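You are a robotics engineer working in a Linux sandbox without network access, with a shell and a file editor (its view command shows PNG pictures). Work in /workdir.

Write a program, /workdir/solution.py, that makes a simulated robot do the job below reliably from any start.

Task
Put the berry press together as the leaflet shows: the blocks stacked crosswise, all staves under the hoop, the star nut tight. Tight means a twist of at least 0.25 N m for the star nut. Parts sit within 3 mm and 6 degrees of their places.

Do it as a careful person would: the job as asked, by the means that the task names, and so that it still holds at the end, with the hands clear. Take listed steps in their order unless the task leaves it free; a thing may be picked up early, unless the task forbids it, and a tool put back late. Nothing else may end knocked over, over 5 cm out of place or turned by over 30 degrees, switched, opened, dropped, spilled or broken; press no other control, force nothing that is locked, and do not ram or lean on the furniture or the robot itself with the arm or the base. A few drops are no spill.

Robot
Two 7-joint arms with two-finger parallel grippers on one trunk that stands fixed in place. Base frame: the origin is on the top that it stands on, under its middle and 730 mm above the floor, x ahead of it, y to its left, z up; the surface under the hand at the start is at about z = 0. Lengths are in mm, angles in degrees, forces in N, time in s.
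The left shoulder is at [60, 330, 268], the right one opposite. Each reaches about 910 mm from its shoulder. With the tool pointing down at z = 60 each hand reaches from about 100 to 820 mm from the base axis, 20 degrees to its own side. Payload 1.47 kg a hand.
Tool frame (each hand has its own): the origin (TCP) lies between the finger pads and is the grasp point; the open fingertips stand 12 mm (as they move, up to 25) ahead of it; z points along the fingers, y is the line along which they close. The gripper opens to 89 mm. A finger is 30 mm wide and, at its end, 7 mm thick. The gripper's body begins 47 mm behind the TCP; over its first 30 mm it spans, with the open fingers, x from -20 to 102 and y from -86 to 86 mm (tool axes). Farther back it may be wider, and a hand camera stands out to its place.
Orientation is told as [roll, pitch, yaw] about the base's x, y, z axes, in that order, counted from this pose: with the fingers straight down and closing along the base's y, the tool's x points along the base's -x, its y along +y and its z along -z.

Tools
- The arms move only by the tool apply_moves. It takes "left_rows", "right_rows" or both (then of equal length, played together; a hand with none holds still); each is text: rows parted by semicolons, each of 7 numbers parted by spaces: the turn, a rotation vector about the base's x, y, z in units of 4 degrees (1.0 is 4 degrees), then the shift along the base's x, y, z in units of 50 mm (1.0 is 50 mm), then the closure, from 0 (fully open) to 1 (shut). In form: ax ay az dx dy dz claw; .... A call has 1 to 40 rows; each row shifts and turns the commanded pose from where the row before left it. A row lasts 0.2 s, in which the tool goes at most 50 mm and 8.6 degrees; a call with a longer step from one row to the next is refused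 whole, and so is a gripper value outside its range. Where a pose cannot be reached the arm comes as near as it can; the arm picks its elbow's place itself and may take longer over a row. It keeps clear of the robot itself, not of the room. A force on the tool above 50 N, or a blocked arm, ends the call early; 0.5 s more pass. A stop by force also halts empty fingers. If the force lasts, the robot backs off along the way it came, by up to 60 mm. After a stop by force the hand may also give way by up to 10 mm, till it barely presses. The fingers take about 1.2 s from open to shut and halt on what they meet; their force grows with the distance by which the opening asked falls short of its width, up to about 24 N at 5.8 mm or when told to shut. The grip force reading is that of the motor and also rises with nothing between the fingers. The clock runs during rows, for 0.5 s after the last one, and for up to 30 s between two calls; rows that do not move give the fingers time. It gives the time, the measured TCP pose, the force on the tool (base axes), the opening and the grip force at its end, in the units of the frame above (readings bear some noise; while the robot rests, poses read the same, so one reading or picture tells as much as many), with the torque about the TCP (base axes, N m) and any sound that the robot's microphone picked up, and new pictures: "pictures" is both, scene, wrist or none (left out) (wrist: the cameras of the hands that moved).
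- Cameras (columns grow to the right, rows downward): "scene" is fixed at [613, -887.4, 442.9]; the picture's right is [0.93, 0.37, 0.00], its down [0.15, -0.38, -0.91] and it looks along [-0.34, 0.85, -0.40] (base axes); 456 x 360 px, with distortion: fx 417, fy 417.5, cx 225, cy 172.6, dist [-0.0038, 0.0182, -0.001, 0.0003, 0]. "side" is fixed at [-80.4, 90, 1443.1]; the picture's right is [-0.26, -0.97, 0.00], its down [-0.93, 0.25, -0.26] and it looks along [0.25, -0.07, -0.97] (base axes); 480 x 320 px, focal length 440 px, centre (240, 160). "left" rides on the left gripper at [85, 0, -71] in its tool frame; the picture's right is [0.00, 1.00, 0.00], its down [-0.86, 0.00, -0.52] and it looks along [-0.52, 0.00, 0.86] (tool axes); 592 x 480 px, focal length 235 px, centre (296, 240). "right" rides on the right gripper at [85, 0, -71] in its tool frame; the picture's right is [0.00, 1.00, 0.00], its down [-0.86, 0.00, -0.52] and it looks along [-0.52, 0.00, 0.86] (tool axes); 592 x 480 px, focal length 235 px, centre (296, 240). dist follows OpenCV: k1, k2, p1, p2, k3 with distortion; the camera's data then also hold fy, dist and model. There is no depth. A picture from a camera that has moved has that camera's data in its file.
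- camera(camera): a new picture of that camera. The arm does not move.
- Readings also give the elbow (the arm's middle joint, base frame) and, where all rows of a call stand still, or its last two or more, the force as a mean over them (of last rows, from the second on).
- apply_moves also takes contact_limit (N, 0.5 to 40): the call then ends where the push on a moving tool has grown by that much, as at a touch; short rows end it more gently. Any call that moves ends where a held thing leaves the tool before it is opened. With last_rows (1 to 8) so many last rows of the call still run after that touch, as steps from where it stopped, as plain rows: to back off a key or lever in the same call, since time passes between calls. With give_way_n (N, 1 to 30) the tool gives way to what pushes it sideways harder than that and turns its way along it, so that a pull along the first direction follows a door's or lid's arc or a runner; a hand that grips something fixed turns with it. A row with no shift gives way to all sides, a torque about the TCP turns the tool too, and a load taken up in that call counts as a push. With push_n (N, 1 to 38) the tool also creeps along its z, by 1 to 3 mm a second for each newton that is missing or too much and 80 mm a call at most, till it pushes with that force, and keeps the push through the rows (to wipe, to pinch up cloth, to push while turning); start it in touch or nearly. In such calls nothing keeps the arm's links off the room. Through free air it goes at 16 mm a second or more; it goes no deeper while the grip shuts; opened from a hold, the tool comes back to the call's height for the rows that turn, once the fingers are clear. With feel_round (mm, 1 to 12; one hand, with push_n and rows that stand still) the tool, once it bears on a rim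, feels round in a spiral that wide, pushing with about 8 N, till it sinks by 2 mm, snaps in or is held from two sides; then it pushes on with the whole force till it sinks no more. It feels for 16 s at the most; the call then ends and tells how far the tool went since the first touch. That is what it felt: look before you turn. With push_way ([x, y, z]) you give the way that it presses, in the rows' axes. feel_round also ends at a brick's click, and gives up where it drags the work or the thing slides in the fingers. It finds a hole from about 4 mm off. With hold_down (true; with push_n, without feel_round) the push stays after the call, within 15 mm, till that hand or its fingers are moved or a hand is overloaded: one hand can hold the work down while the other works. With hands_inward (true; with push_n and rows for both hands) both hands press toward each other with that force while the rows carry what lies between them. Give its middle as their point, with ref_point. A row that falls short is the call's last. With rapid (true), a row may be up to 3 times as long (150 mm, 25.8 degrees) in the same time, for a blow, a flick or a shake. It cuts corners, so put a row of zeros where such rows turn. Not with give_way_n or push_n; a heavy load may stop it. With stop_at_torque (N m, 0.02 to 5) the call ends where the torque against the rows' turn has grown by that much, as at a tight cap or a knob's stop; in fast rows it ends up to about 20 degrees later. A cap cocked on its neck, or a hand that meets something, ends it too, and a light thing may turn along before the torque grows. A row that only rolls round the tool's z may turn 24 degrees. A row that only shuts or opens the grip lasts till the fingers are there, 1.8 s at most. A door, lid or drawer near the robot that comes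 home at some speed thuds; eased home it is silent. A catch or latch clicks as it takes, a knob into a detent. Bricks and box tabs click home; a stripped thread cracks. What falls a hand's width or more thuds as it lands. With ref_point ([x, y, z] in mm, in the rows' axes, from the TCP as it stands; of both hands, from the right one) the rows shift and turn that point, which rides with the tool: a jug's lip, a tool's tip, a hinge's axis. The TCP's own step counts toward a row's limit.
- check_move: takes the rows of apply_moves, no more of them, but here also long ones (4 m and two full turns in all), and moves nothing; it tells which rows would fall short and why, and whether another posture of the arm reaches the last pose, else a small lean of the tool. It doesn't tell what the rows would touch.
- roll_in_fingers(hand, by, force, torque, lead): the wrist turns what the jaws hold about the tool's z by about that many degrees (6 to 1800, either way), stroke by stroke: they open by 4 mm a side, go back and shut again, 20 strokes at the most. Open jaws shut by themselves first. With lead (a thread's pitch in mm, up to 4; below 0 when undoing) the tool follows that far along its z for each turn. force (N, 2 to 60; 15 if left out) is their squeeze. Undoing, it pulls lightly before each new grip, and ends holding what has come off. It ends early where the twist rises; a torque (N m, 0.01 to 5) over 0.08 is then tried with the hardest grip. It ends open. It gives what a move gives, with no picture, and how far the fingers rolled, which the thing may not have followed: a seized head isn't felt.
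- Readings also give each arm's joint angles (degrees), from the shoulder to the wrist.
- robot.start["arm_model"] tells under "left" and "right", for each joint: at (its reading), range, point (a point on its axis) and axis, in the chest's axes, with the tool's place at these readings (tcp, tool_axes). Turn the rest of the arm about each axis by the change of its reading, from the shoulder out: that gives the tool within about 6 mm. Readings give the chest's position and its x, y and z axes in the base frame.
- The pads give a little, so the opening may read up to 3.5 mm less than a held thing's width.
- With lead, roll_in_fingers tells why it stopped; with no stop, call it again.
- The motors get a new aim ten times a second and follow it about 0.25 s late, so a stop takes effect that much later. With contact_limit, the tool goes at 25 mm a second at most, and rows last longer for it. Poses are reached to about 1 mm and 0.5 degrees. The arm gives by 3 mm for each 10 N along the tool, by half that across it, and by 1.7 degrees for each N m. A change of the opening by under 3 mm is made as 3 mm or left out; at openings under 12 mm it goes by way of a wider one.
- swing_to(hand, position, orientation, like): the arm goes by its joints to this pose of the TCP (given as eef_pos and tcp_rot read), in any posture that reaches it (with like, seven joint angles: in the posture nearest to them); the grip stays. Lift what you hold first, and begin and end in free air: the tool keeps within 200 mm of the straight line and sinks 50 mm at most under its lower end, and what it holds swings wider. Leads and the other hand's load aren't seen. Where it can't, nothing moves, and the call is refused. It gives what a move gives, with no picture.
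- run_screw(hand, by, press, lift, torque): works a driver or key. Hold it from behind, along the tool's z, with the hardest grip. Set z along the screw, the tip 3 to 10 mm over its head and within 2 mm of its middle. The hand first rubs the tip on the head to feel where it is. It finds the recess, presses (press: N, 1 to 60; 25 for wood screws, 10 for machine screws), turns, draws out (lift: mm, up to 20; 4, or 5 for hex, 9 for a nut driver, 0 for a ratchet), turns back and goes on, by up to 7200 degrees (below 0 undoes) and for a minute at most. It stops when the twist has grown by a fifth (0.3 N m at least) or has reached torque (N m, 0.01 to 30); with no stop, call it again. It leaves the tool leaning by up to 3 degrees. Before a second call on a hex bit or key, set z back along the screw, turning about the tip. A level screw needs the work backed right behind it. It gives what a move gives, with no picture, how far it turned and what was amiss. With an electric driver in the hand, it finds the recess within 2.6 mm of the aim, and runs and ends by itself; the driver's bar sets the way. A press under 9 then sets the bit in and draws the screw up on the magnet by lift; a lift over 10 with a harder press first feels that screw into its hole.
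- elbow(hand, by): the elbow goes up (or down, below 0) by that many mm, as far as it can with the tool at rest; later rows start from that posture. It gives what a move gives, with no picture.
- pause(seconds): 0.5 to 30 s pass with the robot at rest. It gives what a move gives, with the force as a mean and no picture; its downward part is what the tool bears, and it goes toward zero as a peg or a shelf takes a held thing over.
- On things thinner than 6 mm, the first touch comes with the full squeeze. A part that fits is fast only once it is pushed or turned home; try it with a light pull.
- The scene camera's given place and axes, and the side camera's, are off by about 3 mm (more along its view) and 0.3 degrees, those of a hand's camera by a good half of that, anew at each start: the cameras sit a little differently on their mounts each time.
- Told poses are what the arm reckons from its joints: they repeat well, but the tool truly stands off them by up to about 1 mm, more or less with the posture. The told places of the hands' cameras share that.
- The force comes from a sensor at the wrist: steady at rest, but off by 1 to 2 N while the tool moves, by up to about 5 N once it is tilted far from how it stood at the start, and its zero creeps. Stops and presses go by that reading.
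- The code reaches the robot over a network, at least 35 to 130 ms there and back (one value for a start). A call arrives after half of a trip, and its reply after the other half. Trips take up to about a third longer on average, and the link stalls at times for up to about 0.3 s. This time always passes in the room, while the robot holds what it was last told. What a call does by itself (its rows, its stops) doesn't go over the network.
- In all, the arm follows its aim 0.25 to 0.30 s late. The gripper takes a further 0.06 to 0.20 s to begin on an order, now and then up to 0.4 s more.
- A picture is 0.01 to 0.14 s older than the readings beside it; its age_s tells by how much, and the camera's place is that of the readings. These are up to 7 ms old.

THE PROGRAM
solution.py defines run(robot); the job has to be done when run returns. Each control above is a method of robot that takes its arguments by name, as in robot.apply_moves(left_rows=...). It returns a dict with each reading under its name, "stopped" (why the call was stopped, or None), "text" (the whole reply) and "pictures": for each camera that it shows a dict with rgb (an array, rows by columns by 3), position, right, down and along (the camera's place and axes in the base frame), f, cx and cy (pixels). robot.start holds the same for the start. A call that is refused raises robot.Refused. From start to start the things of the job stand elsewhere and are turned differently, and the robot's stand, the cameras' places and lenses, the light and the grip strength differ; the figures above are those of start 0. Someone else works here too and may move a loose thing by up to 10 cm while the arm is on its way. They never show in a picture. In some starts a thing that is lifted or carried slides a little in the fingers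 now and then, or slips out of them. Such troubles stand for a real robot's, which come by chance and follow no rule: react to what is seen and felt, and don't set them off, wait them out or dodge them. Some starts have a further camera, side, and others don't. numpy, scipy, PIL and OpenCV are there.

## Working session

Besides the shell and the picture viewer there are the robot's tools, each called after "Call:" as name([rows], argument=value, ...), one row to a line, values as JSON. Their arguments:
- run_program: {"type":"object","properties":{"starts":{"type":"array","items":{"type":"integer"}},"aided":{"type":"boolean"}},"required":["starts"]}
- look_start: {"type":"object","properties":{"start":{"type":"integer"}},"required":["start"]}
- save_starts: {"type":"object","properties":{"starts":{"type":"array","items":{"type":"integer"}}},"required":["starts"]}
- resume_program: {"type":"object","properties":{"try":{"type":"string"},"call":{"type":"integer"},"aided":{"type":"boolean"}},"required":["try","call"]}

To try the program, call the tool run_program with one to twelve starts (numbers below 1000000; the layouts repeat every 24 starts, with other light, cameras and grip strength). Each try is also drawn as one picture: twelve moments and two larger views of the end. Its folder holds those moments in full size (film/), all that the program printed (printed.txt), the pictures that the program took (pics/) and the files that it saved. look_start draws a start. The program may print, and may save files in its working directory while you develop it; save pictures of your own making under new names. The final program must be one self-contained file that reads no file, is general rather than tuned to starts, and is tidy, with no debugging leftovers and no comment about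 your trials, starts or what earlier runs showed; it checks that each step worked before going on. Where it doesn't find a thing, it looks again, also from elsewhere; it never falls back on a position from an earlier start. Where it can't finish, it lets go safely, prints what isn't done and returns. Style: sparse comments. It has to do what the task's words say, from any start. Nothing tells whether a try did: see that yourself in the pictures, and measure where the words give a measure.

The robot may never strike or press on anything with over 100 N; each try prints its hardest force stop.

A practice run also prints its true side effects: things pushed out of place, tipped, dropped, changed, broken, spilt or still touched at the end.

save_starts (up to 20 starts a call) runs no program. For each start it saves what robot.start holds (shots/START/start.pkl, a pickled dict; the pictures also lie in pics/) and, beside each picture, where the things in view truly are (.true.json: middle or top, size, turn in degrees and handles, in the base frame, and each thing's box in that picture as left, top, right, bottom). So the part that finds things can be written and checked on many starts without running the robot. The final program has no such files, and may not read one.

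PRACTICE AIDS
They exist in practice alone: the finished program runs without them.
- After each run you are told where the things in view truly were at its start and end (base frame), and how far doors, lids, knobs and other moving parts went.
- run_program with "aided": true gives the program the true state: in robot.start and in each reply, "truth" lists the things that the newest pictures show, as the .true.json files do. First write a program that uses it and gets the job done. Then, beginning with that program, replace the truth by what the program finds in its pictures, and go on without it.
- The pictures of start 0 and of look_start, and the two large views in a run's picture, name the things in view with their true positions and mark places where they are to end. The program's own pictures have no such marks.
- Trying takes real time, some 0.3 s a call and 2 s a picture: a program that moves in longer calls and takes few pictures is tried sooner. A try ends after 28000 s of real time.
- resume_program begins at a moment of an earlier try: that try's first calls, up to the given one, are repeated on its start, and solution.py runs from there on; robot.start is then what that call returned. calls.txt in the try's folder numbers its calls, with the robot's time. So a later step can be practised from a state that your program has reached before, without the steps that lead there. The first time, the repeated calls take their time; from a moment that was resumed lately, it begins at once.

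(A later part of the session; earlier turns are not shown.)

```bash
cd /workdir; cat src/c_shapes.py src/d_vision.py
```

```text
# ---------------------------------------------------------------- shapes

MAT, MAT_HALF = 8.0, vec(163.5, 419)
SLOT_RADIUS, SLOT_FLOOR, RING_TOP, SPINDLE_TOP = 64.0, 28.2, 43.0, 125.3
NUT_HEIGHT = 47.0


class Shape:
    """A thing's edges (to see it), skin points (to keep clear of it) and inner boxes (which hide others)."""

    def __init__(self, name, count=1, hues=None, convincing=0.5):
        self.name, self.count, self.hues, self.convincing = name, count, hues, convincing
        self.points, self.tangents, self.skin = np.empty((3, 0, 3))
        self.faces, self.solids = np.empty((2, 0, 2, 3))
        self.smooth = np.empty(0, bool)

    def line(self, start, end, faces, step, smooth=False):
        length = norm(end - start)
        count = max(4 if length > 10 else 1, round(length / step))
        self.points = np.r_[self.points, start + np.outer((np.arange(count) + 0.5) / count, end - start)]
        self.tangents = np.r_[self.tangents, [unit(end - start)] * count]
        self.faces = np.r_[self.faces, [faces] * count]
        self.smooth = np.r_[self.smooth, [smooth] * count]

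    def wall(self, corners, low, high, step=5.0):
        """A round wall, which shows an edge only where it turns away from the eye."""
        outward = unit(np.cross(np.roll(corners, -1, 0) - corners, EZ))
        for corner, faces in zip(corners, zip(np.roll(outward, 1, 0), outward)):
            self.line(corner + low * EZ, corner + high * EZ, faces, step, smooth=True)
        return self

    def outline(self, corners, z, step=6.0, up=EZ, closed=True):
        """A level edge that runs with the material on its left."""
        corners = corners + z * EZ
        for a, b in list(zip(corners, np.roll(corners, -1, 0)))[:None if closed else -1]:
            outward = unit(np.cross(b - a, EZ))
            self.line(a, b, (up, outward), step)
        return self

    def pad(self, corners, low, high, step=4.0):
        """Skin on the walls and the top of a convex prism."""
        middle = corners.mean(0)
        rim = np.concatenate([np.linspace(a, b, int(norm(b - a) / step) + 1, endpoint=False)
                              for a, b in zip(corners, np.roll(corners, -1, 0))])
        walls = [rim + z * EZ for z in np.linspace(low, high, int((high - low) / step / 1.5) + 2)]
        rings = np.linspace(0, 1, int(norm(rim - middle).min() / step / 2) + 1, endpoint=False)
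        top = [middle + share * (rim[::2] - middle) + high * EZ for share in rings]
        self.skin = np.concatenate([self.skin, *walls, *top])
        return self

    def rings(self, radii, z):
        self.skin = np.concatenate([self.skin] + [circle(radius, step=4) + z * EZ for radius in radii])
        return self

    def solid(self, half_x, half_y, low, high, x=0.0, y=0.0):
        self.solids = np.r_[self.solids, [[(x, y, (low + high) / 2), (half_x, half_y, (high - low) / 2)]]]
        return self

    def middle(self):
        return (self.skin.min(0) + self.skin.max(0)) / 2

    def radius(self):
        return norm(self.skin - self.middle).max()

    def core(self):
        """Points a little under the skin."""
        inside = self.middle + np.clip(self.skin - self.middle, -self.inset, self.inset)
        return inside[::1 + len(inside) // 300]

    def inset(self):
        return np.maximum(np.ptp(self.skin, axis=0) / 2 - 3, 0)

    def box(self, size, step=7.0, skin_step=4.0, rounding=0.6):
        self.half = vec(*size) / 2
        x, y, z = self.half - rounding
        corners = oblong(x, y)
        self.outline(corners, z, step).outline(corners, -z, step, up=-EZ)
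        for corner in corners:
            self.line(corner - z * EZ, corner + z * EZ, np.diag(np.sign(corner))[:2], step)
        x, y, z = self.half
        return self.pad(oblong(x, y), -z, z, skin_step).solid(x, y, -z, z)


def oblong(x, y):
    return vec((x, y, 0), (-x, y, 0), (-x, -y, 0), (x, -y, 0))


def circle(radius, first=0.0, last=360.0, step=5.0):
    count = max(12, int(np.radians(abs(last - first)) * radius / step))
    return polar(radius, np.linspace(first, last, count, endpoint=abs(last - first) < 360))


def make_press():
    press = Shape('base', convincing=0.3)
    press.outline(circle(79.1, step=8), RING_TOP, 8).outline(polar(54.2, np.arange(360, 0, -18)), RING_TOP, 9)
    for k in range(10):
        slot = flat(0, 0, 0, 36 * k)(oblong(6.35, 15.9)[::-1] + SLOT_RADIUS * EX)
        press.outline(slot, RING_TOP, 7)
    press.outline(circle(97.2, -168, 168, 8), 41.2, 8, closed=False)
    press.outline(circle(91.7, 168, -168, 8), 41.2, 8, closed=False)
    for side in (-1, 1):
        wall = oblong(12, 2) + vec(-109, 15.5 * side, 0)
        press.outline(wall, 41.2, 4).pad(wall, 25, 42)
    press.wall(circle(4.9), 50, SPINDLE_TOP - 2, 8).outline(circle(4.8), SPINDLE_TOP).pad(circle(5), SLOT_FLOOR, SPINDLE_TOP)
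    press.pad(circle(97), 10, SLOT_FLOOR).rings((54, 62, 70, 79, 92, 97), RING_TOP).rings((54, 97), 36)
    return press.solid(68, 68, 15, SLOT_FLOOR)


def make_plate():
    arc = circle(50.7, 1, 179)
    notch = vec((-14.9, 0.7, 0), (-5.7, 12.15, 0), (5.7, 12.15, 0), (14.9, 0.7, 0))
    outline = np.r_[arc, notch]
    return Shape('half plate', 2, convincing=0.46).outline(outline, 16).outline(outline, 0, 7, up=-EZ).pad(arc, 0, 16).solid(32, 12, 0, 16, y=25)


def make_nut():
    angles = np.arange(0, 360, 7.5)
    lobes = polar(22.9 + 1.83 * np.cos(np.radians(6 * angles)), angles)
    nut = Shape('star nut', convincing=0.35).outline(lobes, 46).outline(lobes, 30.5, up=-EZ).outline(circle(13, step=4), 0, up=-EZ)
    nut.wall(circle(13, step=4), 1, 21, 4).wall(polar(24.6, np.arange(0, 360, 60)), 32, 45, 4)
    return nut.pad(lobes, 28, NUT_HEIGHT).pad(circle(13), 0, 28).solid(15, 15, 28, NUT_HEIGHT)


def make_rack():
    rack = Shape('rack', 2, convincing=0.42).box((270, 32, 20), 10, rounding=0)
    for k in range(-2, 3):
        rack.outline(oblong(16.5, 6.7)[::-1] + 54 * k * EX, 10, 8)
    return rack


PRESS, PLATE, NUT, RACK = make_press(), make_plate(), make_nut(), make_rack()
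STRAINER = Shape('strainer').outline(circle(52), 3).outline(circle(10.6, step=3), 19).outline(circle(6.1)[::-1], 19)
STRAINER.pad(circle(52), 0, 3).pad(circle(10.6), 3, 19).solid(36, 36, 0, 3)
DISC = Shape('thrust disc').outline(circle(29, step=3), 10).outline(circle(29, step=4), 0, up=-EZ)
DISC.outline(circle(8)[::-1], 10).pad(circle(29), 0, 10).solid(20, 20, 0, 10)
HOOP = Shape('hoop').outline(circle(77.6), 18).outline(circle(56.5)[::-1], 18).outline(circle(77.6, step=8), 0, 8, up=-EZ)
HOOP.rings([77.6], 0).rings([77.6], 9).rings((56.5, 67, 77.6), 18)
BLOCK = Shape('block', 4, (4, 35)).box((74, 22, 26), 6)
STAVE = Shape('stave', 10, (22, 80), 0.53).box((31, 12, 100), 6, rounding=0.75)
BOARD = Shape('leaflet', convincing=0.42).box((420, 305, 4), 12, 10, 0).solid(210, 150, -80, 1)
BOARD_SLOPE = 60.0
UNDERLAY = Shape('mat', convincing=0.3).outline(oblong(*MAT_HALF), MAT, 15)
UNDERLAY.skin = Shape('rim').outline(oblong(*MAT_HALF), MAT, 4).points



def make_stand():
    """The robot's camera mast and the feet of its arms."""
    stand = Shape('stand').pad(circle(46), 0, 55).pad(oblong(74, 26) - 6 * EX, 60, 105, 6).pad(circle(30) - 30 * EX, 100, 300, 8)
    for y in (-330, 330):
        stand.pad(circle(64) + (60, y, 0), 0, 13).pad(circle(52) + (60, y, 0), 13, 150, 6)
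        stand.pad(circle(64) + (60, y, 0), 150, 330, 8).solid(42, 42, 14, 300, 60, y)
    return stand.solid(32, 32, 0, 85).solid(74, 26, 85, 104, -6)


STAND = make_stand()


class Thing:
    def __init__(self, shape, pose, score=0.0):
        self.shape, self.pose, self.score = shape, pose, score
        self.seat, self.moves, self.level = None, 0, False

    @property
    def skin(self):
        return self.pose(self.shape.skin)

    @property
    def middle(self):
        return self.pose(self.shape.middle)


def hand_boxes(opening):
    """Middles and half sizes of the boxes that enclose the gripper; the first four are the fingers."""
    gap, tip = opening / 2, reach(opening)
    spans = [((-15, side * gap, tip - back), (15, side * (gap + thick), tip - front))
             for front, back, thick in ((0, 10, 7), (10, 40, 12)) for side in (-1, 1)]
    spans += [((-15, side * min(gap, 20), -60), (15, side * (gap + thick), tip - front))
              for front, thick in ((40, 24), (55, 41)) for side in (-1, 1)]
    spans += [((-20, -53, -72), (26, 53, -47)), ((-28, -53, -85), (30, 53, -72)), ((-38, -53, -160), (38, 53, -85)),
              ((-58, -18, -115), (-35, 18, -80)), ((70, -15, -98), (104, 15, -60)), ((35, -8, -125), (85, 8, -85))]
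    spans = np.array(spans, float)
    return spans.mean(1), np.abs(spans[:, 1] - spans[:, 0]) / 2


CORNERS = np.array(list(itertools.product((-1, 1), repeat=3)), float)


def hand_corners(opening):
    middles, halves = hand_boxes(opening)
    return middles[:, None] + halves[:, None] * CORNERS
# ---------------------------------------------------------------- vision

BINS = 12
NOISE = 4.0


class Mount:
    """How a hand camera sits, against the place that is told for it."""

    SPREAD = vec(1.5, 1.5, 2.5, 0.2, 0.2, 0.2)

    def __init__(self):
        self.error, self.white = np.zeros(6), np.ones(3)

    @property
    def pose(self):
        return Pose(self.error[:3], from_rotvec(self.error[3:]))


class View:
    def __init__(self, picture, mount, tool, opening):
        self.told = Pose(picture['position'], np.c_[picture['right'], picture['down'], picture['along']])
        self.f, self.centre = picture['f'], vec(picture['cx'], picture['cy']) - 0.5
        self.mount, self.tool = mount, tool
        self.rgb = np.ascontiguousarray(picture['rgb'])
        self.free = np.pad(np.ones(np.subtract(self.rgb.shape[:2], 10), bool), 5)
        self.mask(*tool(hand_corners(opening)[:10]))

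    @property
    def pose(self):
        return self.told @ self.mount.pose

    def project(self, points):
        p = self.pose.local(points)
        return self.centre + self.f * p[..., :2] / np.maximum(p[..., 2:], 1)

    def shows(self, points):
        u, v = np.clip(self.project(points).round(), 0, vec(*self.free.shape[::-1]) - 1).astype(int).T
        return self.free[v, u] & (norm(self.pose.t - points) < 600)

    def colours(self, points):
        u, v = self.project(points).round().astype(int).T
        return self.image[v, u]

    def rays(self, pixels):
        return np.c_[(pixels - self.centre) / self.f, np.ones(len(pixels))] @ self.pose.R.T

    def mask(self, *bodies):
        """Leaves out what these convex bodies hide."""
        covered = np.zeros(self.free.shape, np.uint8)
        for points in bodies:
            cv2.fillConvexPoly(covered, cv2.convexHull(self.project(points).round().astype(np.int32)), 1)
        self.free &= cv2.dilate(covered, np.ones((5, 5), np.uint8)) == 0

    def image(self):
        return cv2.GaussianBlur(self.rgb.astype(np.float32), (0, 0), 0.6)

    def edges(self):
        """For each direction, how much an edge is at or near each pixel."""
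        image = cv2.GaussianBlur(self.image, (0, 0), 0.6)
        gx, gy = (cv2.Scharr(image, cv2.CV_32F, k, 1 - k, scale=1 / 32) for k in (1, 0))
        xx, yy, xy = (cv2.GaussianBlur(v[..., 0] + v[..., 1] + v[..., 2], (0, 0), 0.6) for v in (gx * gx, gy * gy, gx * gy))
        across, power = np.arctan2(2 * xy, xx - yy) / 2, np.hypot(2 * xy, xx - yy)
        v, u = np.indices(power.shape, np.float32)
        du, dv = np.cos(across), np.sin(across)
        ridge = power / (power + NOISE ** 2)
        for side in (-1, 1):
            ridge *= power >= cv2.remap(power, u + side * du, v + side * dv, cv2.INTER_LINEAR)
        ridge, across = (255 * ridge).astype(np.uint8), (np.degrees(across) % 180).astype(np.uint8)
        maps = []
        for k in range(BINS):
            agreement = 255 * np.sin(np.radians(np.arange(256) + 0.5) - k * np.pi / BINS) ** 16
            thin = cv2.multiply(ridge, cv2.LUT(across, agreement.astype(np.uint8)), scale=1 / 255)
            for share in (0.95, 0.7, 0.5):
                thin = np.maximum(thin, cv2.convertScaleAbs(cv2.dilate(thin, np.ones((3, 3), np.uint8)), alpha=share))
            maps.append(thin)
        return np.array(maps)

    def segments(self):
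        """Straight edges, each as the rays through its two ends."""
        found = [cv2.createLineSegmentDetector(quant=1.2).detect(self.rgb[..., k].copy())[0] for k in (0, 1)]
        ends = np.concatenate([f.reshape(-1, 2, 2) for f in found if f is not None] + [np.empty((0, 2, 2))])
        u, v = ends.mean(1).astype(int).T
        ends = ends[(norm(ends[:, 0] - ends[:, 1]) > 18) & self.free[v, u]]
        twin = np.triu(np.abs(ends[:, None] - ends).max((2, 3)) < 2.5, 1).any(0)
        return self.rays(ends[~twin].reshape(-1, 2)).reshape(-1, 2, 3)


def support(views, points, tangents, faces=None, smooth=None):
    """Edge evidence for these edge elements, summed over the views, and the number of views that show each."""
    total, seen = np.zeros((2, len(points)), np.float32)
    points, tangents = points.astype(np.float32), tangents.astype(np.float32)
    for view in views:
        camera = view.pose
        R, ray = camera.R.astype(np.float32), points - camera.t.astype(np.float32)
        x, y, z = (ray @ R).T
        z = np.maximum(z, 1)
        u, v = x / z * view.f + np.float32(view.centre[0] + 0.5), y / z * view.f + np.float32(view.centre[1] + 0.5)
        rows, columns = view.free.shape
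        i = np.flatnonzero((u > 0) & (u < columns) & (v > 0) & (v < rows) & (z < 520))
        i = i[view.free[v[i].astype(int), u[i].astype(int)]]
        if faces is not None:
            first, second = np.einsum('nkj,nj->kn', faces[i], ray[i]) < 0
            i = i[np.where(smooth[i], first ^ second, first | second)]
        a, b, c = (tangents[i] @ R).T
        direction = np.arctan2(b - y[i] / z[i] * c, a - x[i] / z[i] * c)
        total[i] += view.edges[np.rint(direction * (BINS / np.pi)).astype(int) % BINS, v[i].astype(int), u[i].astype(int)]
        seen[i] += 1
    return total / 255, seen


def rough_scores(views, shape, t, R, stride=1):
    pick = slice(None, None, stride)
    scores = []
    for k in range(0, len(t), 2000):
        back = R[k:k + 2000].transpose(0, 2, 1).astype(np.float32)
        points, tangents = shape.points[pick] @ back + t[k:k + 2000, None], shape.tangents[pick] @ back
        faces = shape.faces[pick].reshape(-1, 3).astype(np.float32) @ back
        smooth = np.tile(shape.smooth[pick], len(back))
        total, seen = support(views, points.reshape(-1, 3), tangents.reshape(-1, 3), faces.reshape(-1, 2, 3), smooth)
        size = points.shape[1]
        scores.append(total.reshape(-1, size).sum(1) / (seen.reshape(-1, size).sum(1) + size / 4))
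    return np.concatenate(scores) if scores else np.empty(0)


def hidden(eyes, points, things):
    """Which of the points the things hide from the eye that goes with each."""
    result = np.zeros(len(points), bool)
    for thing in things:
        start, way = thing.pose.local(points), (eyes - points) @ thing.pose.R
        way = np.where(np.abs(way) < 1e-6, 1e-6, way)
        for middle, half in thing.shape.solids:
            a, b = (middle - half - start) / way, (middle + half - start) / way
            near, far = np.minimum(a, b).max(1), np.maximum(a, b).min(1)
            result |= (near < far) & (far > 0.01) & (near < 1)
    return result


def around(thing, others):
    return [o for o in others if o is not thing and norm(o.pose.t - thing.pose.t) < 220 + o.shape.radius]


class Match:
    """A thing's edge points that the views should show, and the picture edges found next to them."""

    def __init__(self, thing, views, others=()):
        self.thing, self.views = thing, views
        shape, pose = thing.shape, thing.pose
        points, faces = pose(shape.points), shape.faces @ pose.R.T
        self.cameras = [view.pose for view in views]
        chosen = []
        for k, (view, camera) in enumerate(zip(views, self.cameras)):
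            facing = np.einsum('nkj,nj->nk', faces, unit(camera.t - points))
            ok = view.shows(points) & np.where(shape.smooth, facing.prod(1) < 0, facing.max(1) > 0.05)
            ok &= np.abs(np.sum(unit(camera.t - points) * (shape.tangents @ pose.R.T), 1)) < 0.96
            chosen.append(np.c_[np.full(ok.sum(), k), np.flatnonzero(ok)])
        self.view, self.index = np.concatenate(chosen).T
        eyes = np.array([camera.t for camera in self.cameras])
        clear = ~hidden(eyes[self.view], points[self.index], around(thing, others))
        self.view, self.index = self.view[clear], self.index[clear]

    def measure(self, span):
        """Seeks the edges up to span pixels off; sets their offsets, weights and pull on the points."""
        shape, pose = self.thing.shape, self.thing.pose
        R = np.array([camera.R for camera in self.cameras])[self.view]
        f = vec(*(view.f for view in self.views))[self.view, None]
        self.points = pose(shape.points[self.index])
        self.local = p = np.einsum('nj,njk->nk', self.points - np.array([c.t for c in self.cameras])[self.view], R)
        t = np.einsum('nj,njk->nk', shape.tangents[self.index] @ pose.R.T, R)
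        xy = p[:, :2] / p[:, 2:]
        along = unit(t[:, :2] - xy * t[:, 2:])
        across = along[:, ::-1] * (-1, 1)
        self.local_pull = np.c_[across, -np.sum(across * xy, 1)] * f / p[:, 2:]
        self.pull = np.einsum('njk,nk->nj', R, self.local_pull)
        steps = np.arange(-int(2 * span) - 4, int(2 * span) + 5) / 2
        spots = f * xy + np.array([view.centre for view in self.views])[self.view]
        grid = spots[:, None, None] + vec(-1.5, 0, 1.5)[:, None, None] * along[:, None, None] + steps[:, None] * across[:, None, None]
        grid = grid.astype(np.float32)
        patch = np.empty((len(p), 3, len(steps), 3), np.float32)
        for k in np.unique(self.view):
            mine = self.view == k
            strip = cv2.remap(self.views[k].image, grid[mine].reshape(mine.sum(), -1, 2), None, cv2.INTER_LINEAR)
            patch[mine] = strip.reshape(mine.sum(), 3, -1, 3)
        profile = patch.mean(1)
        slope = np.sum(((profile[:, 3:] - profile[:, :-3]) / 1.5) ** 2, 2)
        drift = np.sum(((patch[:, 2] - patch[:, 0]) / 3) ** 2, 2)[:, 2:-3]
        before, peak, after = slope[:, :-2], slope[:, 1:-1], slope[:, 2:]
        offsets = steps[2:-3] + 0.25 + 0.25 * np.clip((after - before) / (2 * peak - before - after + 1e-6), -1, 1)
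        quality = peak / (peak + 4 * drift + NOISE ** 2) * ((peak >= before) & (peak > after))
        liking = quality * (peak + 1) ** 0.1 / (1 + (offsets / (0.6 * span)) ** 2)
        best = np.arange(len(p)), liking.argmax(1)
        self.offset, self.quality = offsets[best], quality[best]
        self.weight = self.quality / (1 + (self.offset / (0.4 * span)) ** 2) ** (1 if span > 2.5 else 2)
        self.closeness = (quality / (1 + (offsets / 1.1) ** 4)).max(1)
        return self

    def jacobian(self):
        return np.c_[self.pull, np.radians(np.cross(self.points - self.thing.pose.t, self.pull))]

    @property
    def score(self):
        return self.closeness.sum() / (len(self.closeness) + 15)

    def score_along(self, way):
        """The score of those edges that a shift this way would move."""
        weights = (self.pull @ way) ** 2
        return weights @ self.closeness / (weights.sum() + 0.5)

    @property
    def coverage(self):
        return len(self.index) / np.sum(~self.thing.shape.smooth)


ANY = vec(20, 20, 20, 20, 20, 20)
LEVEL = vec(20, 20, 5, 0.01, 0.01, 20)
SLIDING = vec(3, 3, 0.01, 0.01, 0.01, 1)
EDGE_SPREAD = 1.0


def fit(thing, views, others=(), spread=ANY, spans=(6, 6, 4, 4, 3, 2, 2), axes=np.eye(3)):
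    """Moves the thing onto its edges, as far as the spread (mm and degrees about the axes) lets it."""
    origin, frame = thing.pose, np.kron(np.eye(2), axes)
    prior = frame @ np.diag(spread ** -2.0) @ frame.T
    for k, span in enumerate(spans):
        if k % 3 == 0:
            match = Match(thing, views, others)
        if len(match.index) < 10:
            break
        J, weight = match.measure(span).jacobian(), match.weight / EDGE_SPREAD ** 2
        moved = np.r_[thing.pose.t - origin.t, rotvec(thing.pose.R @ origin.R.T)]
        step = np.linalg.solve(J.T * weight @ J + prior + 0.02 * np.eye(6), J.T * weight @ match.offset - prior @ moved)
        thing.pose = Pose(thing.pose.t + step[:3], from_rotvec(step[3:]) @ thing.pose.R)
    return rate(thing, views, others)


def rate(thing, views, others=()):
    match = Match(thing, views, others)
    thing.score = match.measure(2).score * tint(thing, views, others) if len(match.index) else 0.0
    return match


def tint(thing, views, others):
    """The share of the thing's inside that has its hue in the pictures."""
    if thing.shape.hues is None:
        return 1.0
    points, eyes, places, colours = thing.pose(thing.shape.core[::7]), [], [], []
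    for view in views:
        shown = points[view.shows(points)]
        eyes.append(np.broadcast_to(view.pose.t, shown.shape))
        places.append(shown)
        colours.append(view.colours(shown) / view.mount.white)
    r, g, b = np.concatenate(colours)[~hidden(np.concatenate(eyes), np.concatenate(places), around(thing, others))].T
    hue = np.degrees(np.arctan2(g - b, r - g))
    right = (hue > thing.shape.hues[0]) & (hue < thing.shape.hues[1]) & (r - b > 0.07 * (r + g + b))
    return min(1.0, right.sum() / (0.9 * len(right) + 1))


def calibrate(things, views, others, spreads):
    """Fits the things and the cameras' mounts together."""
    mounts = list({id(view.mount): view.mount for view in views}.values())
    owner = np.array([mounts.index(view.mount) for view in views])
    prior = np.concatenate([Mount.SPREAD] * len(mounts) + spreads) ** -2.0
    for span in (5, 4, 3, 3, 2, 2, 2):
        H, g = np.diag(prior), np.zeros(len(prior))
        g[:6 * len(mounts)] = -prior[:6 * len(mounts)] * np.concatenate([m.error for m in mounts])
        for k, thing in enumerate(things, len(mounts)):
            match = Match(thing, views, others)
            if not len(match.index):
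                continue
            J = np.zeros((len(match.index), len(prior)))
            J[:, 6 * k:6 * k + 6] = match.measure(span).jacobian()
            camera = -np.c_[match.local_pull, np.radians(np.cross(match.local, match.local_pull))]
            for m in range(len(mounts)):
                J[:, 6 * m:6 * m + 6] = camera * (owner[match.view] == m)[:, None]
            H += J.T * match.weight @ J
            g += J.T * match.weight @ match.offset
        steps = np.linalg.solve(H, g).reshape(-1, 6)
        for mount, step in zip(mounts, steps):
            mount.error += step
        for thing, step in zip(things, steps[len(mounts):]):
            thing.pose = Pose(thing.pose.t + step[:3], from_rotvec(step[3:]) @ thing.pose.R)


def balance(views, mat):
    """Takes the grey mat as each camera's white."""
    points = mat.pose(vec(*itertools.product(range(-140, 141, 20), range(-400, 401, 20), [MAT])))
    for mount in {view.mount for view in views}:
        colours = np.concatenate([view.colours(points[view.shows(points)]) for view in views if view.mount is mount]) + 1
        shares = colours / colours.mean(1, keepdims=True)
        mount.white = np.median(shares[np.ptp(shares, axis=1) < 0.35], 0)
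```

```bash
cd /workdir; cat src/e_search.py src/g_scene.py src/h_pilot.py
```

```text
# ---------------------------------------------------------------- finding things

def edge_lines(views, region, top):
    """Straight edges in space, from pairs of views and borne out by the others."""
    low, high = np.r_[region[0], -6], np.r_[region[1], top]
    eyes = np.array([view.pose.t for view in views])
    lines, owners = [], []
    for a, view in enumerate(views):
        rays = view.segments
        apart = norm(eyes - eyes[a])
        for b in [b for b in np.argsort(apart) if apart[b] > 40][:7]:
            other = views[b].segments
            planes = unit(np.cross(other[:, 0], other[:, 1]))
            depth = (planes @ (eyes[b] - eyes[a])) / (rays @ planes.T + 1e-9)
            height = eyes[a, 2] + depth * rays[:, :, 2:]
            crossing = np.abs(unit(np.cross(rays[:, 0], rays[:, 1])) @ planes.T) < 0.985
            i, j = np.nonzero(((height > low[2]) & (height < top) & (depth > 0)).all(1) & crossing)
            ends = eyes[a] + depth[i, :, j][..., None] * rays[i]
            first, last = unit(other[j, 0]), unit(other[j, 1])
            place = np.einsum('nkj,nj->nk', unit(ends - eyes[b]) - first[:, None], last - first) / norm(last - first)[:, None] ** 2
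            shared = np.minimum(place.max(1), 1) - np.maximum(place.min(1), 0)
            keep = (shared > 0.6 * np.maximum(np.ptp(place, axis=1), 1)) & ((ends > low) & (ends < high)).all((1, 2))
            keep &= norm(ends[:, 0] - ends[:, 1]) > 35
            lines.append(ends[keep])
            owners.append(a * 10000 + i[keep])
    lines, owners = np.concatenate(lines + [np.empty((0, 2, 3))]), np.concatenate(owners + [[]])
    way = lines[:, 1] - lines[:, 0]
    points = lines[:, :1] + np.linspace(0.08, 0.92, 8)[:, None] * way[:, None]
    total, seen = support(views, points.reshape(-1, 3), np.repeat(unit(way), 8, 0))
    score = total.reshape(-1, 8).sum(1) / (seen.reshape(-1, 8).sum(1) + 8)
    order = np.argsort(-score)
    order = order[np.sort(np.unique(owners[order], return_index=True)[1])]
    kept = np.empty((0, 2, 3))
    for line in lines[order[score[order] > 0.3]]:
        if not (np.minimum(norm(kept - line).max(1), norm(kept - line[::-1]).max(1)) < 5).any():
            kept = np.r_[kept, [line]]
    return kept


def box_seeds(views, shape, lines, ceiling):
    """For each line, the best pose of a box that has it as a long edge."""
    long_axis = int(shape.half.argmax())
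    axes = np.roll(np.eye(3), -long_axis, 1)
    length, wide, thick = shape.half @ axes
    lengths = norm(lines[:, 1] - lines[:, 0])
    t, R, owners = [], [], []
    for k in np.flatnonzero((lengths > 0.9 * length) & (lengths < 2.2 * length)):
        start, end = lines[k]
        d = unit(end - start)
        u = unit(np.cross(d, EZ if abs(d[2]) < 0.9 else EX))
        across = polar(1, np.arange(0, 360, 10)) @ np.array([u, np.cross(d, u), d])
        frames = np.stack([np.tile(d, (36, 1)), across, np.cross(d, across)], 2)
        middles = [(start + end) / 2] if lengths[k] > 2 * length - 8 else [start + d * length, end - d * length]
        for middle, side in itertools.product(middles, (-1, 1)):
            centres = middle + frames @ vec(0, wide, side * thick)
            lowest = centres[:, 2] - np.abs(frames[:, 2]) @ (length, wide, thick)
            rests = (lowest > -6) & (lowest < ceiling)
            t.append(centres[rests])
            R.append(frames[rests] @ axes.T)
            owners.append(np.full(rests.sum(), k))
    if not t:
        return []
    t, R, owners = np.concatenate(t), np.concatenate(R), np.concatenate(owners)
    scores = rough_scores(views, shape, t, R, stride=5)
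    order = np.argsort(-scores)
    order = order[np.sort(np.unique(owners[order], return_index=True)[1])]
    return [Thing(shape, Pose(t[k], R[k]), scores[k]) for k in order]


def board_seeds(views, lines):
    seeds = []
    for start, end in lines:
        uphill = unit(end - start) * np.sign(end[2] - start[2])
        if abs(90 - angle(uphill, EZ) - BOARD_SLOPE) < 6 and norm(end - start) > 60:
            R = turn(EZ, heading(uphill) - 90) @ turn(EX, BOARD_SLOPE)
            foot = start + uphill * (3 - start[2]) / uphill[2]
            seeds += [Pose(foot + R @ (BOARD.half * (side, 1, -1)), R) for side in (-1, 1)]
    scores = rough_scores(views, BOARD, np.array([p.t for p in seeds]), np.array([p.R for p in seeds]))
    return [Thing(BOARD, pose, score) for pose, score in zip(seeds, scores)]


class Planes:
    """Evidence for level edges at given heights, on a grid over a region."""

    CELL, WAYS = 2.5, 8

    def __init__(self, views, region):
        self.views, self.maps = views, {}
        self.grid = np.stack(np.meshgrid(*(np.arange(a, b, self.CELL) for a, b in zip(*region)), [0.0], indexing='ij'), -1)[:, :, 0]

    def at(self, z):
        if z not in self.maps:
            points = self.grid.reshape(-1, 3) + z * EZ
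            sums = [support(self.views, points, np.tile(polar(1, k * 180 / self.WAYS), (len(points), 1))) for k in range(self.WAYS)]
            self.maps[z] = np.array([total / (seen + 0.7) for total, seen in sums]).reshape(self.WAYS, *self.grid.shape[:2])
        return self.maps[z]

    def seeds(self, shape, R, z, yaws, count):
        """The best poses of the shape, turned by R and then by each yaw, with its top outline at z."""
        points, tangents = shape.points @ R.T, shape.tangents @ R.T
        level = np.abs(tangents[:, 2]) < 0.1
        heights, numbers = np.unique(points[level, 2].round() + 1e-3, return_counts=True)
        top = heights[np.argmax(numbers + heights * 0.1)]
        pick = np.flatnonzero(level & (np.abs(points[:, 2] - top) < 3))
        pick = pick[::1 + len(pick) // 60]
        rim = int(norm(points[pick, :2]).max() / self.CELL) + 2
        evidence = np.pad(self.at(z), ((0, 0), (rim, rim), (rim, rim)))
        rows, columns = self.grid.shape[:2]
        scores = np.zeros((len(yaws), rows, columns), np.float32)
        for score, yaw in zip(scores, yaws):
            cells = np.rint(points[pick] @ turn(EZ, yaw).T / self.CELL).astype(int) + rim
            ways = np.rint((heading(tangents[pick].T) + yaw) * self.WAYS / 180).astype(int) % self.WAYS
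            for (i, j, _), k in zip(cells, ways):
                score += evidence[k, i:i + rows, j:j + columns]
        best = scores.max(0) / len(pick)
        i, j = np.nonzero((best == cv2.dilate(best, np.ones((7, 7)))) & (best > 0.15))
        return [Thing(shape, Pose(self.grid[i[k], j[k]] + (z - top) * EZ, turn(EZ, yaws[scores[:, i[k], j[k]].argmax()]) @ R), best[i[k], j[k]])
                for k in np.argsort(-best[i, j])[:count]]


def usual_rests(shape):
    """Turn, height of the top outline and yaws to try, for the ways in which the shape usually lies."""
    upright, half_turn = np.eye(3), np.arange(0, 180, 7.5)
    return {PRESS: [(upright, 50, np.arange(0, 36, 6))],
            UNDERLAY: [(upright, 8, np.arange(-10, 11))],
            RACK: [(upright, 26, np.arange(0, 180, 3))],
            STRAINER: [(upright, 8, [0])],
            DISC: [(upright, 16, [0]), (upright, 8, [0])],
            HOOP: [(upright, 26, [0]), (upright, 16, [0])],
            NUT: [(upright, 50, np.arange(0, 60, 10))],
            PLATE: [(upright, z, np.arange(0, 360, 7.5)) for z in (16, 26)],
            BLOCK: [(R, 26, half_turn) for R in (upright, turn(EX, 90))],
            STAVE: [(upright, 104, half_turn), (turn(EX, 90), 16, half_turn)]}[shape]


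def odd_rests(shape):
    tilts = {NUT: (0, 75, 90, 180), STRAINER: (0, 15, 155), HOOP: (0, 15, 180), DISC: (0, 20, 90), PLATE: (0, 15)}
    return [turn(EY, tilt) for tilt in tilts.get(shape, ())]


def overlap(a, b, depth=4.0):
    """Whether two things would have to pass through each other."""
    if UNDERLAY in (a.shape, b.shape):
        return a.shape is b.shape
    if norm(a.middle - b.middle) > a.shape.radius + b.shape.radius:
        return False
    if {a.shape, b.shape} == {RACK, STAVE} and abs(a.pose.R[2, 2] * b.pose.R[2, 2]) > 0.95:
        return False
    for first, second in ((a, b), (b, a)):
        points = second.pose.local(first.pose(first.shape.core))
        if any((box_distance(points - middle, half) < 3 - depth).any() for middle, half in second.shape.solids):
            return True
    return a.shape is b.shape and norm(a.middle - b.middle) < 9


def alike(a, b):
    if norm(a.pose.t - b.pose.t) > 7:
        return False
    return (np.abs(np.sum(a.pose.R * b.pose.R, 0)) > 0.95).all()


def polish(thing, views, others):
    """Tries the poses next to this one in which a box matches nearly as well."""
    k = int(thing.shape.half.argmax())
    along, wide, thick = np.roll(np.eye(3), -k, 0)
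    tries = [Pose(R=turn(along, a)) for a in (90, 25, -25)] + [Pose(5 * s * way) for s in (-1, 1) for way in (along, wide, thick)]
    for change in tries:
        rival = Thing(thing.shape, thing.pose @ change)
        fit(rival, views, [o for o in others if o is not thing], spans=(5, 4, 3, 2, 2))
        if rival.score > thing.score + 0.01 and rival.skin[:, 2].min() > -5:
            thing.pose, thing.score = rival.pose, rival.score


class Search:
    """Looks for things anywhere in a region that these views show, where they rest about as high as one of the floors."""

    def __init__(self, views, region, floors=(0,)):
        self.views, self.region, self.floors = views, region, floors
        self.planes, self.ceiling = Planes(views, region), max(floors) + 45

    def rests(self, thing):
        return thing.shape is UNDERLAY or -5 < thing.skin[:, 2].min() < self.ceiling

    def lines(self):
        return edge_lines(self.views, self.region, 290)

    def seeds(self, shape):
        if shape is BOARD:
            return board_seeds(self.views, self.lines)
        seeds = [seed for R, z, yaws in usual_rests(shape) for floor in self.floors
                 for seed in self.planes.seeds(shape, R, z + floor, yaws, 20 * shape.count)]
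        if shape in (BLOCK, STAVE):
            seeds += box_seeds(self.views, shape, self.lines[self.lines[:, :, 2].max(1) < self.ceiling + 90], self.ceiling)
        return seeds

    def stray_seeds(self, shape, known, floor):
        """Poses, lying any way round, where there are edges that no known thing accounts for."""
        grid, busy = self.planes.grid, self.planes.at(floor + 20).max(0)
        taken = np.concatenate([t.pose(t.shape.points) if t.shape is UNDERLAY else t.skin for t in known])
        busy = cv2.GaussianBlur(busy * (cKDTree(taken[:, :2]).query(grid[..., :2])[0] > (0 if floor else 10)), (0, 0), 6)
        i, j = np.nonzero(busy == cv2.dilate(busy, np.ones((17, 17))))
        turns = np.array([turn(EZ, yaw) @ R for R in odd_rests(shape) for yaw in range(0, 360, 15)])
        centres = -turns @ shape.middle
        centres[:, 2] = floor + 4 - (turns[:, 2] @ shape.skin.T).min(1)
        steps = vec(*itertools.product(range(-16, 17, 4), range(-16, 17, 4), [0]))
        seeds = []
        for k in np.argsort(-busy[i, j])[:10]:
            spot = grid[i[k], j[k]]
            views = sorted((v for v in self.views if v.shows(spot[None])[0]), key=lambda v: norm(v.pose.t - spot))[:4]
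            t, R = (spot + steps[:, None] + centres).reshape(-1, 3), np.tile(turns, (len(steps), 1, 1))
            scores = rough_scores(views, shape, t, R, 1 + len(shape.points) // 70)
            seeds += [Thing(shape, Pose(t[n], R[n]), scores[n]) for n in np.argsort(-scores)[:12]]
        return seeds

    def choose(self, seeds, count, known):
        """The best matches, count at the most, that leave room for the known things and each other."""
        tried, found = [], []
        for seed in sorted(seeds, key=lambda thing: -thing.score):
            if len(tried) >= 10 + 12 * count or seed.score < 0.25:
                break
            crowd = sum(norm(seed.pose.t - other.pose.t) < 20 for other in tried)
            if crowd < 4 and not any(alike(seed, other) for other in tried) and not any(overlap(seed, other, 6) for other in known):
                tried.append(seed)
        for thing in tried:
            fit(thing, self.views, known, LEVEL if thing.shape in (PRESS, UNDERLAY) else ANY)
        tried = [t for t in tried if t.shape is BOARD or (t.pose.t[:2] == np.clip(t.pose.t[:2], *self.region)).all()]
        while len(found) < count:
            tried = [t for t in tried if t.score > 0.2 and self.rests(t) and not any(overlap(t, other) for other in found[-1:] or known)]
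            for thing in tried:
                if found and norm(thing.pose.t - found[-1].pose.t) < 150:
                    rate(thing, self.views, known + found)
            best = max(tried, key=lambda thing: thing.score, default=None)
            if best is not None and best.shape in (BLOCK, STAVE):
                polish(best, self.views, known + found)
            if best is None or best.score < best.shape.convincing:
                break
            found.append(best)
        return found

    def find(self, shape, count, known):
        found = self.choose(self.seeds(shape), count, known)
        if len(found) < count and odd_rests(shape):
            seeds = [seed for floor in self.floors for seed in self.stray_seeds(shape, known + found, floor)]
            found += self.choose(seeds, count - len(found), known + found)
        return found
# ---------------------------------------------------------------- the scene

class Stage:
    """One step of the leaflet, with seats in the press's frame.

    A part is lined up at hover over its seat and let go no higher than drop. A guided one has to enter something.
    """

    def __init__(self, name, shape, seats, hover, drop=2.5, guided=True):
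        self.name, self.shape, self.seats = name, shape, seats
        self.hover, self.drop, self.guided = hover, drop, guided


class Goal(Pose):
    """Where a part is let go over its seat."""

    def __init__(self, pose, stage, seat):
        super().__init__(pose.t + stage.drop * EZ, pose.R)
        self.stage, self.seat = stage, seat


BLOCK_OFFSET = 21.0
STAGES = [Stage('strainer', STRAINER, [flat(0, 0, SLOT_FLOOR)], 104, 4),
          Stage('half plates', PLATE, [flat(0, 0, 31.6, yaw) for yaw in (-90, 90)], 23, 9),
          Stage('lower blocks', BLOCK, [flat(0, y, 60.6) for y in both_ways(BLOCK_OFFSET)], 10, guided=False),
          Stage('upper blocks', BLOCK, [flat(x, 0, 86.6, 90) for x in both_ways(BLOCK_OFFSET)], 10, guided=False),
          Stage('thrust disc', DISC, [flat(0, 0, 99.6)], 32, 5),
          Stage('staves', STAVE, [Pose(polar(SLOT_RADIUS, a, SLOT_FLOOR + 50), turn(EZ, a + 90)) for a in range(0, 360, 36)], 21, 5),
          Stage('hoop', HOOP, [flat(0, 0, SLOT_FLOOR + 85)], 22, 5),
          Stage('star nut', NUT, [flat(0, 0, 109.6)], 22, 14.5)]
GOOD_FIT, ALLOWED_FIT = (2.2, 4.5), (3.5, 6.5)
PARTS = (HOOP, STRAINER, DISC, PLATE, NUT, BLOCK, STAVE)


class Scene:
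    def __init__(self):
        self.things = [Thing(STAND, Pose())]

    def all(self, shape):
        return [thing for thing in self.things if thing.shape is shape]

    def missing(self, shape):
        return shape.count - len(self.all(shape))

    @property
    def press(self):
        return self.all(PRESS)[0]

    @property
    def mat(self):
        return self.all(UNDERLAY)[0]

    @property
    def parts(self):
        return [thing for thing in self.things if thing.shape in PARTS]

    def ground(self, points, inset=0.0):
        return MAT * (np.abs(self.mat.pose.local(points)[..., :2]) < MAT_HALF - inset).all(-1)

    def open_seats(self, stage):
        return [seat for seat in stage.seats if not any(thing.seat is seat for thing in self.things)]

    def undone(self):
        return [stage for stage in STAGES if self.open_seats(stage)]

    def goals(self, stage):
        return [Goal(self.press.pose @ seat @ spin, stage, seat) for seat in self.open_seats(stage) for spin in SPINS[stage.shape]]

    def intruders(self, but=None):
        """The parts that lie in the press, but not in a seat; the topmost first."""
        inside = [thing for thing in self.parts
                  if not thing.seat and thing is not but and norm(self.press.pose.local(thing.skin)[:, :2]).min() < 82]
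        return sorted(inside, key=lambda thing: -thing.middle[2])

    def exposed(self):
        """The parts in the press that lie open to view and can have been knocked out of place."""
        k = STAGES.index(self.undone()[0])
        seats = STAGES[k].seats + (STAGES[k - 1].seats if STAGES[k - 1].shape in (BLOCK, STAVE) else [])
        return [thing for thing in self.parts if thing.seat in seats] + self.intruders()

    def assign_seats(self, press):
        """Counts an exposed part as seated if it lies in a seat, and the steps before are done."""
        former = {thing: thing.seat for thing in self.exposed()}
        for thing in former:
            thing.seat = None
        for stage in self.undone():
            for seat, thing in itertools.product(self.open_seats(stage), former):
                limits = ALLOWED_FIT if former[thing] is seat else GOOD_FIT
                if thing.shape is stage.shape and np.less(misfit(thing, press @ seat), limits).all():
                    thing.seat = seat
            if self.open_seats(stage):
                return

    def shift_press(self, pose):
        pose = flat(*pose.t[:2], MAT, heading(pose.R[:, 0]))
        change, self.press.pose = pose @ self.press.pose.inv(), pose
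        for thing in self.things:
            if thing.seat:
                thing.pose = change @ thing.pose
# ---------------------------------------------------------------- getting about

class Pilot:
    """Takes one arm at a time through free air, while the other waits out of the way."""

    DETOURS = vec((0, 0, 0), (0, 0, 50), (0, 0, 110), (-70, 0, 50), (70, 0, 50), (-70, 0, 130), (0, 0, 180))

    def __init__(self, planner):
        self.planner = planner

    @staticmethod
    def rise(arm):
        top = raised(arm.aim, arm.carried)
        if top.t[2] > arm.aim.t[2] + 8:
            arm.go(top)

    def park(self, arm):
        self.rise(arm)
        if not self.swing(arm, arm.home, arm.home_joints):
            raise Trouble(f'no clear way back for the {arm.name} arm')

    def make_way(self, arm):
        for other in self.planner.arms:
            if other is not arm:
                self.park(other)
        self.rise(arm)

    def fly(self, arm, pose, joints):
        self.make_way(arm)
        if not self.swing(arm, pose, joints, 1):
            self.park(arm)
            if not self.swing(arm, pose, joints, 2):
                raise Trouble(f'no clear way for the {arm.name} arm')

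    def visit(self, arm, pose):
        """Takes the empty hand to a pose in whatever posture; false if that is out of reach."""
        self.make_way(arm)
        points = self.planner.space(arm).points
        path = [arm.aim.toward(pose, share) for share in np.linspace(0.1, 0.9, 9)]
        if all(hand_gap(points, step, FULL_OPENING) > 20 for step in path) and arm.reaches(pose):
            arm.go(pose, pace=40)
            return True
        (joints,), (reached,) = arm.chain.solve([pose])
        return reached and self.swing(arm, pose, joints, 2)

    @staticmethod
    def clearance(space, start, end, slack=0.0):
        """The room to spare when the joints turn evenly from one posture to the other."""
        arm = space.arm
        joints = np.linspace(start, end, 4 + int(np.abs(end - start).max() / 4))
        t, R, _, _ = arm.chain.forward(joints)
        corners = hand_corners(arm.opening)
        skin = np.r_[corners.reshape(-1, 3), corners.mean(1), arm.carried[::15]] @ R.transpose(0, 2, 1) + t[:, None]
        gaps = np.array([space.tall.query(skin)[0].min(1), space.link_gap(joints), skin[..., 2].min(1)])
        wanted = np.minimum(vec(30, 20, CRUISE - 15) - slack, np.minimum(gaps[:, 0], gaps[:, -1]) - 4)
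        return (gaps.min(1) - wanted).min()

    def swing(self, arm, pose, joints, depth=3):
        """Goes there by the joints, with detours where needed; false if no way is found."""
        space = self.planner.space(arm, [arm.load])
        if max(arm.pose.gap(pose)) < 2 or self.clearance(space, arm.joints, joints, 0 if depth else 15) >= 0 and arm.swing(pose, joints):
            return True
        middle = (arm.joints + joints) / 2
        poses = [arm.chain.pose(middle).shifted(by) for by in self.DETOURS]
        vias = [(min(self.clearance(space, arm.joints, via), self.clearance(space, via, joints), 0), via_pose, via)
                for via_pose, via, reached in zip(poses, *arm.chain.solve(poses, middle)) if reached]
        if not depth or not vias:
            return False
        return self.swing(arm, *max(vias, key=lambda via: via[0])[1:], depth - 1) and self.swing(arm, pose, joints, depth - 1)
```

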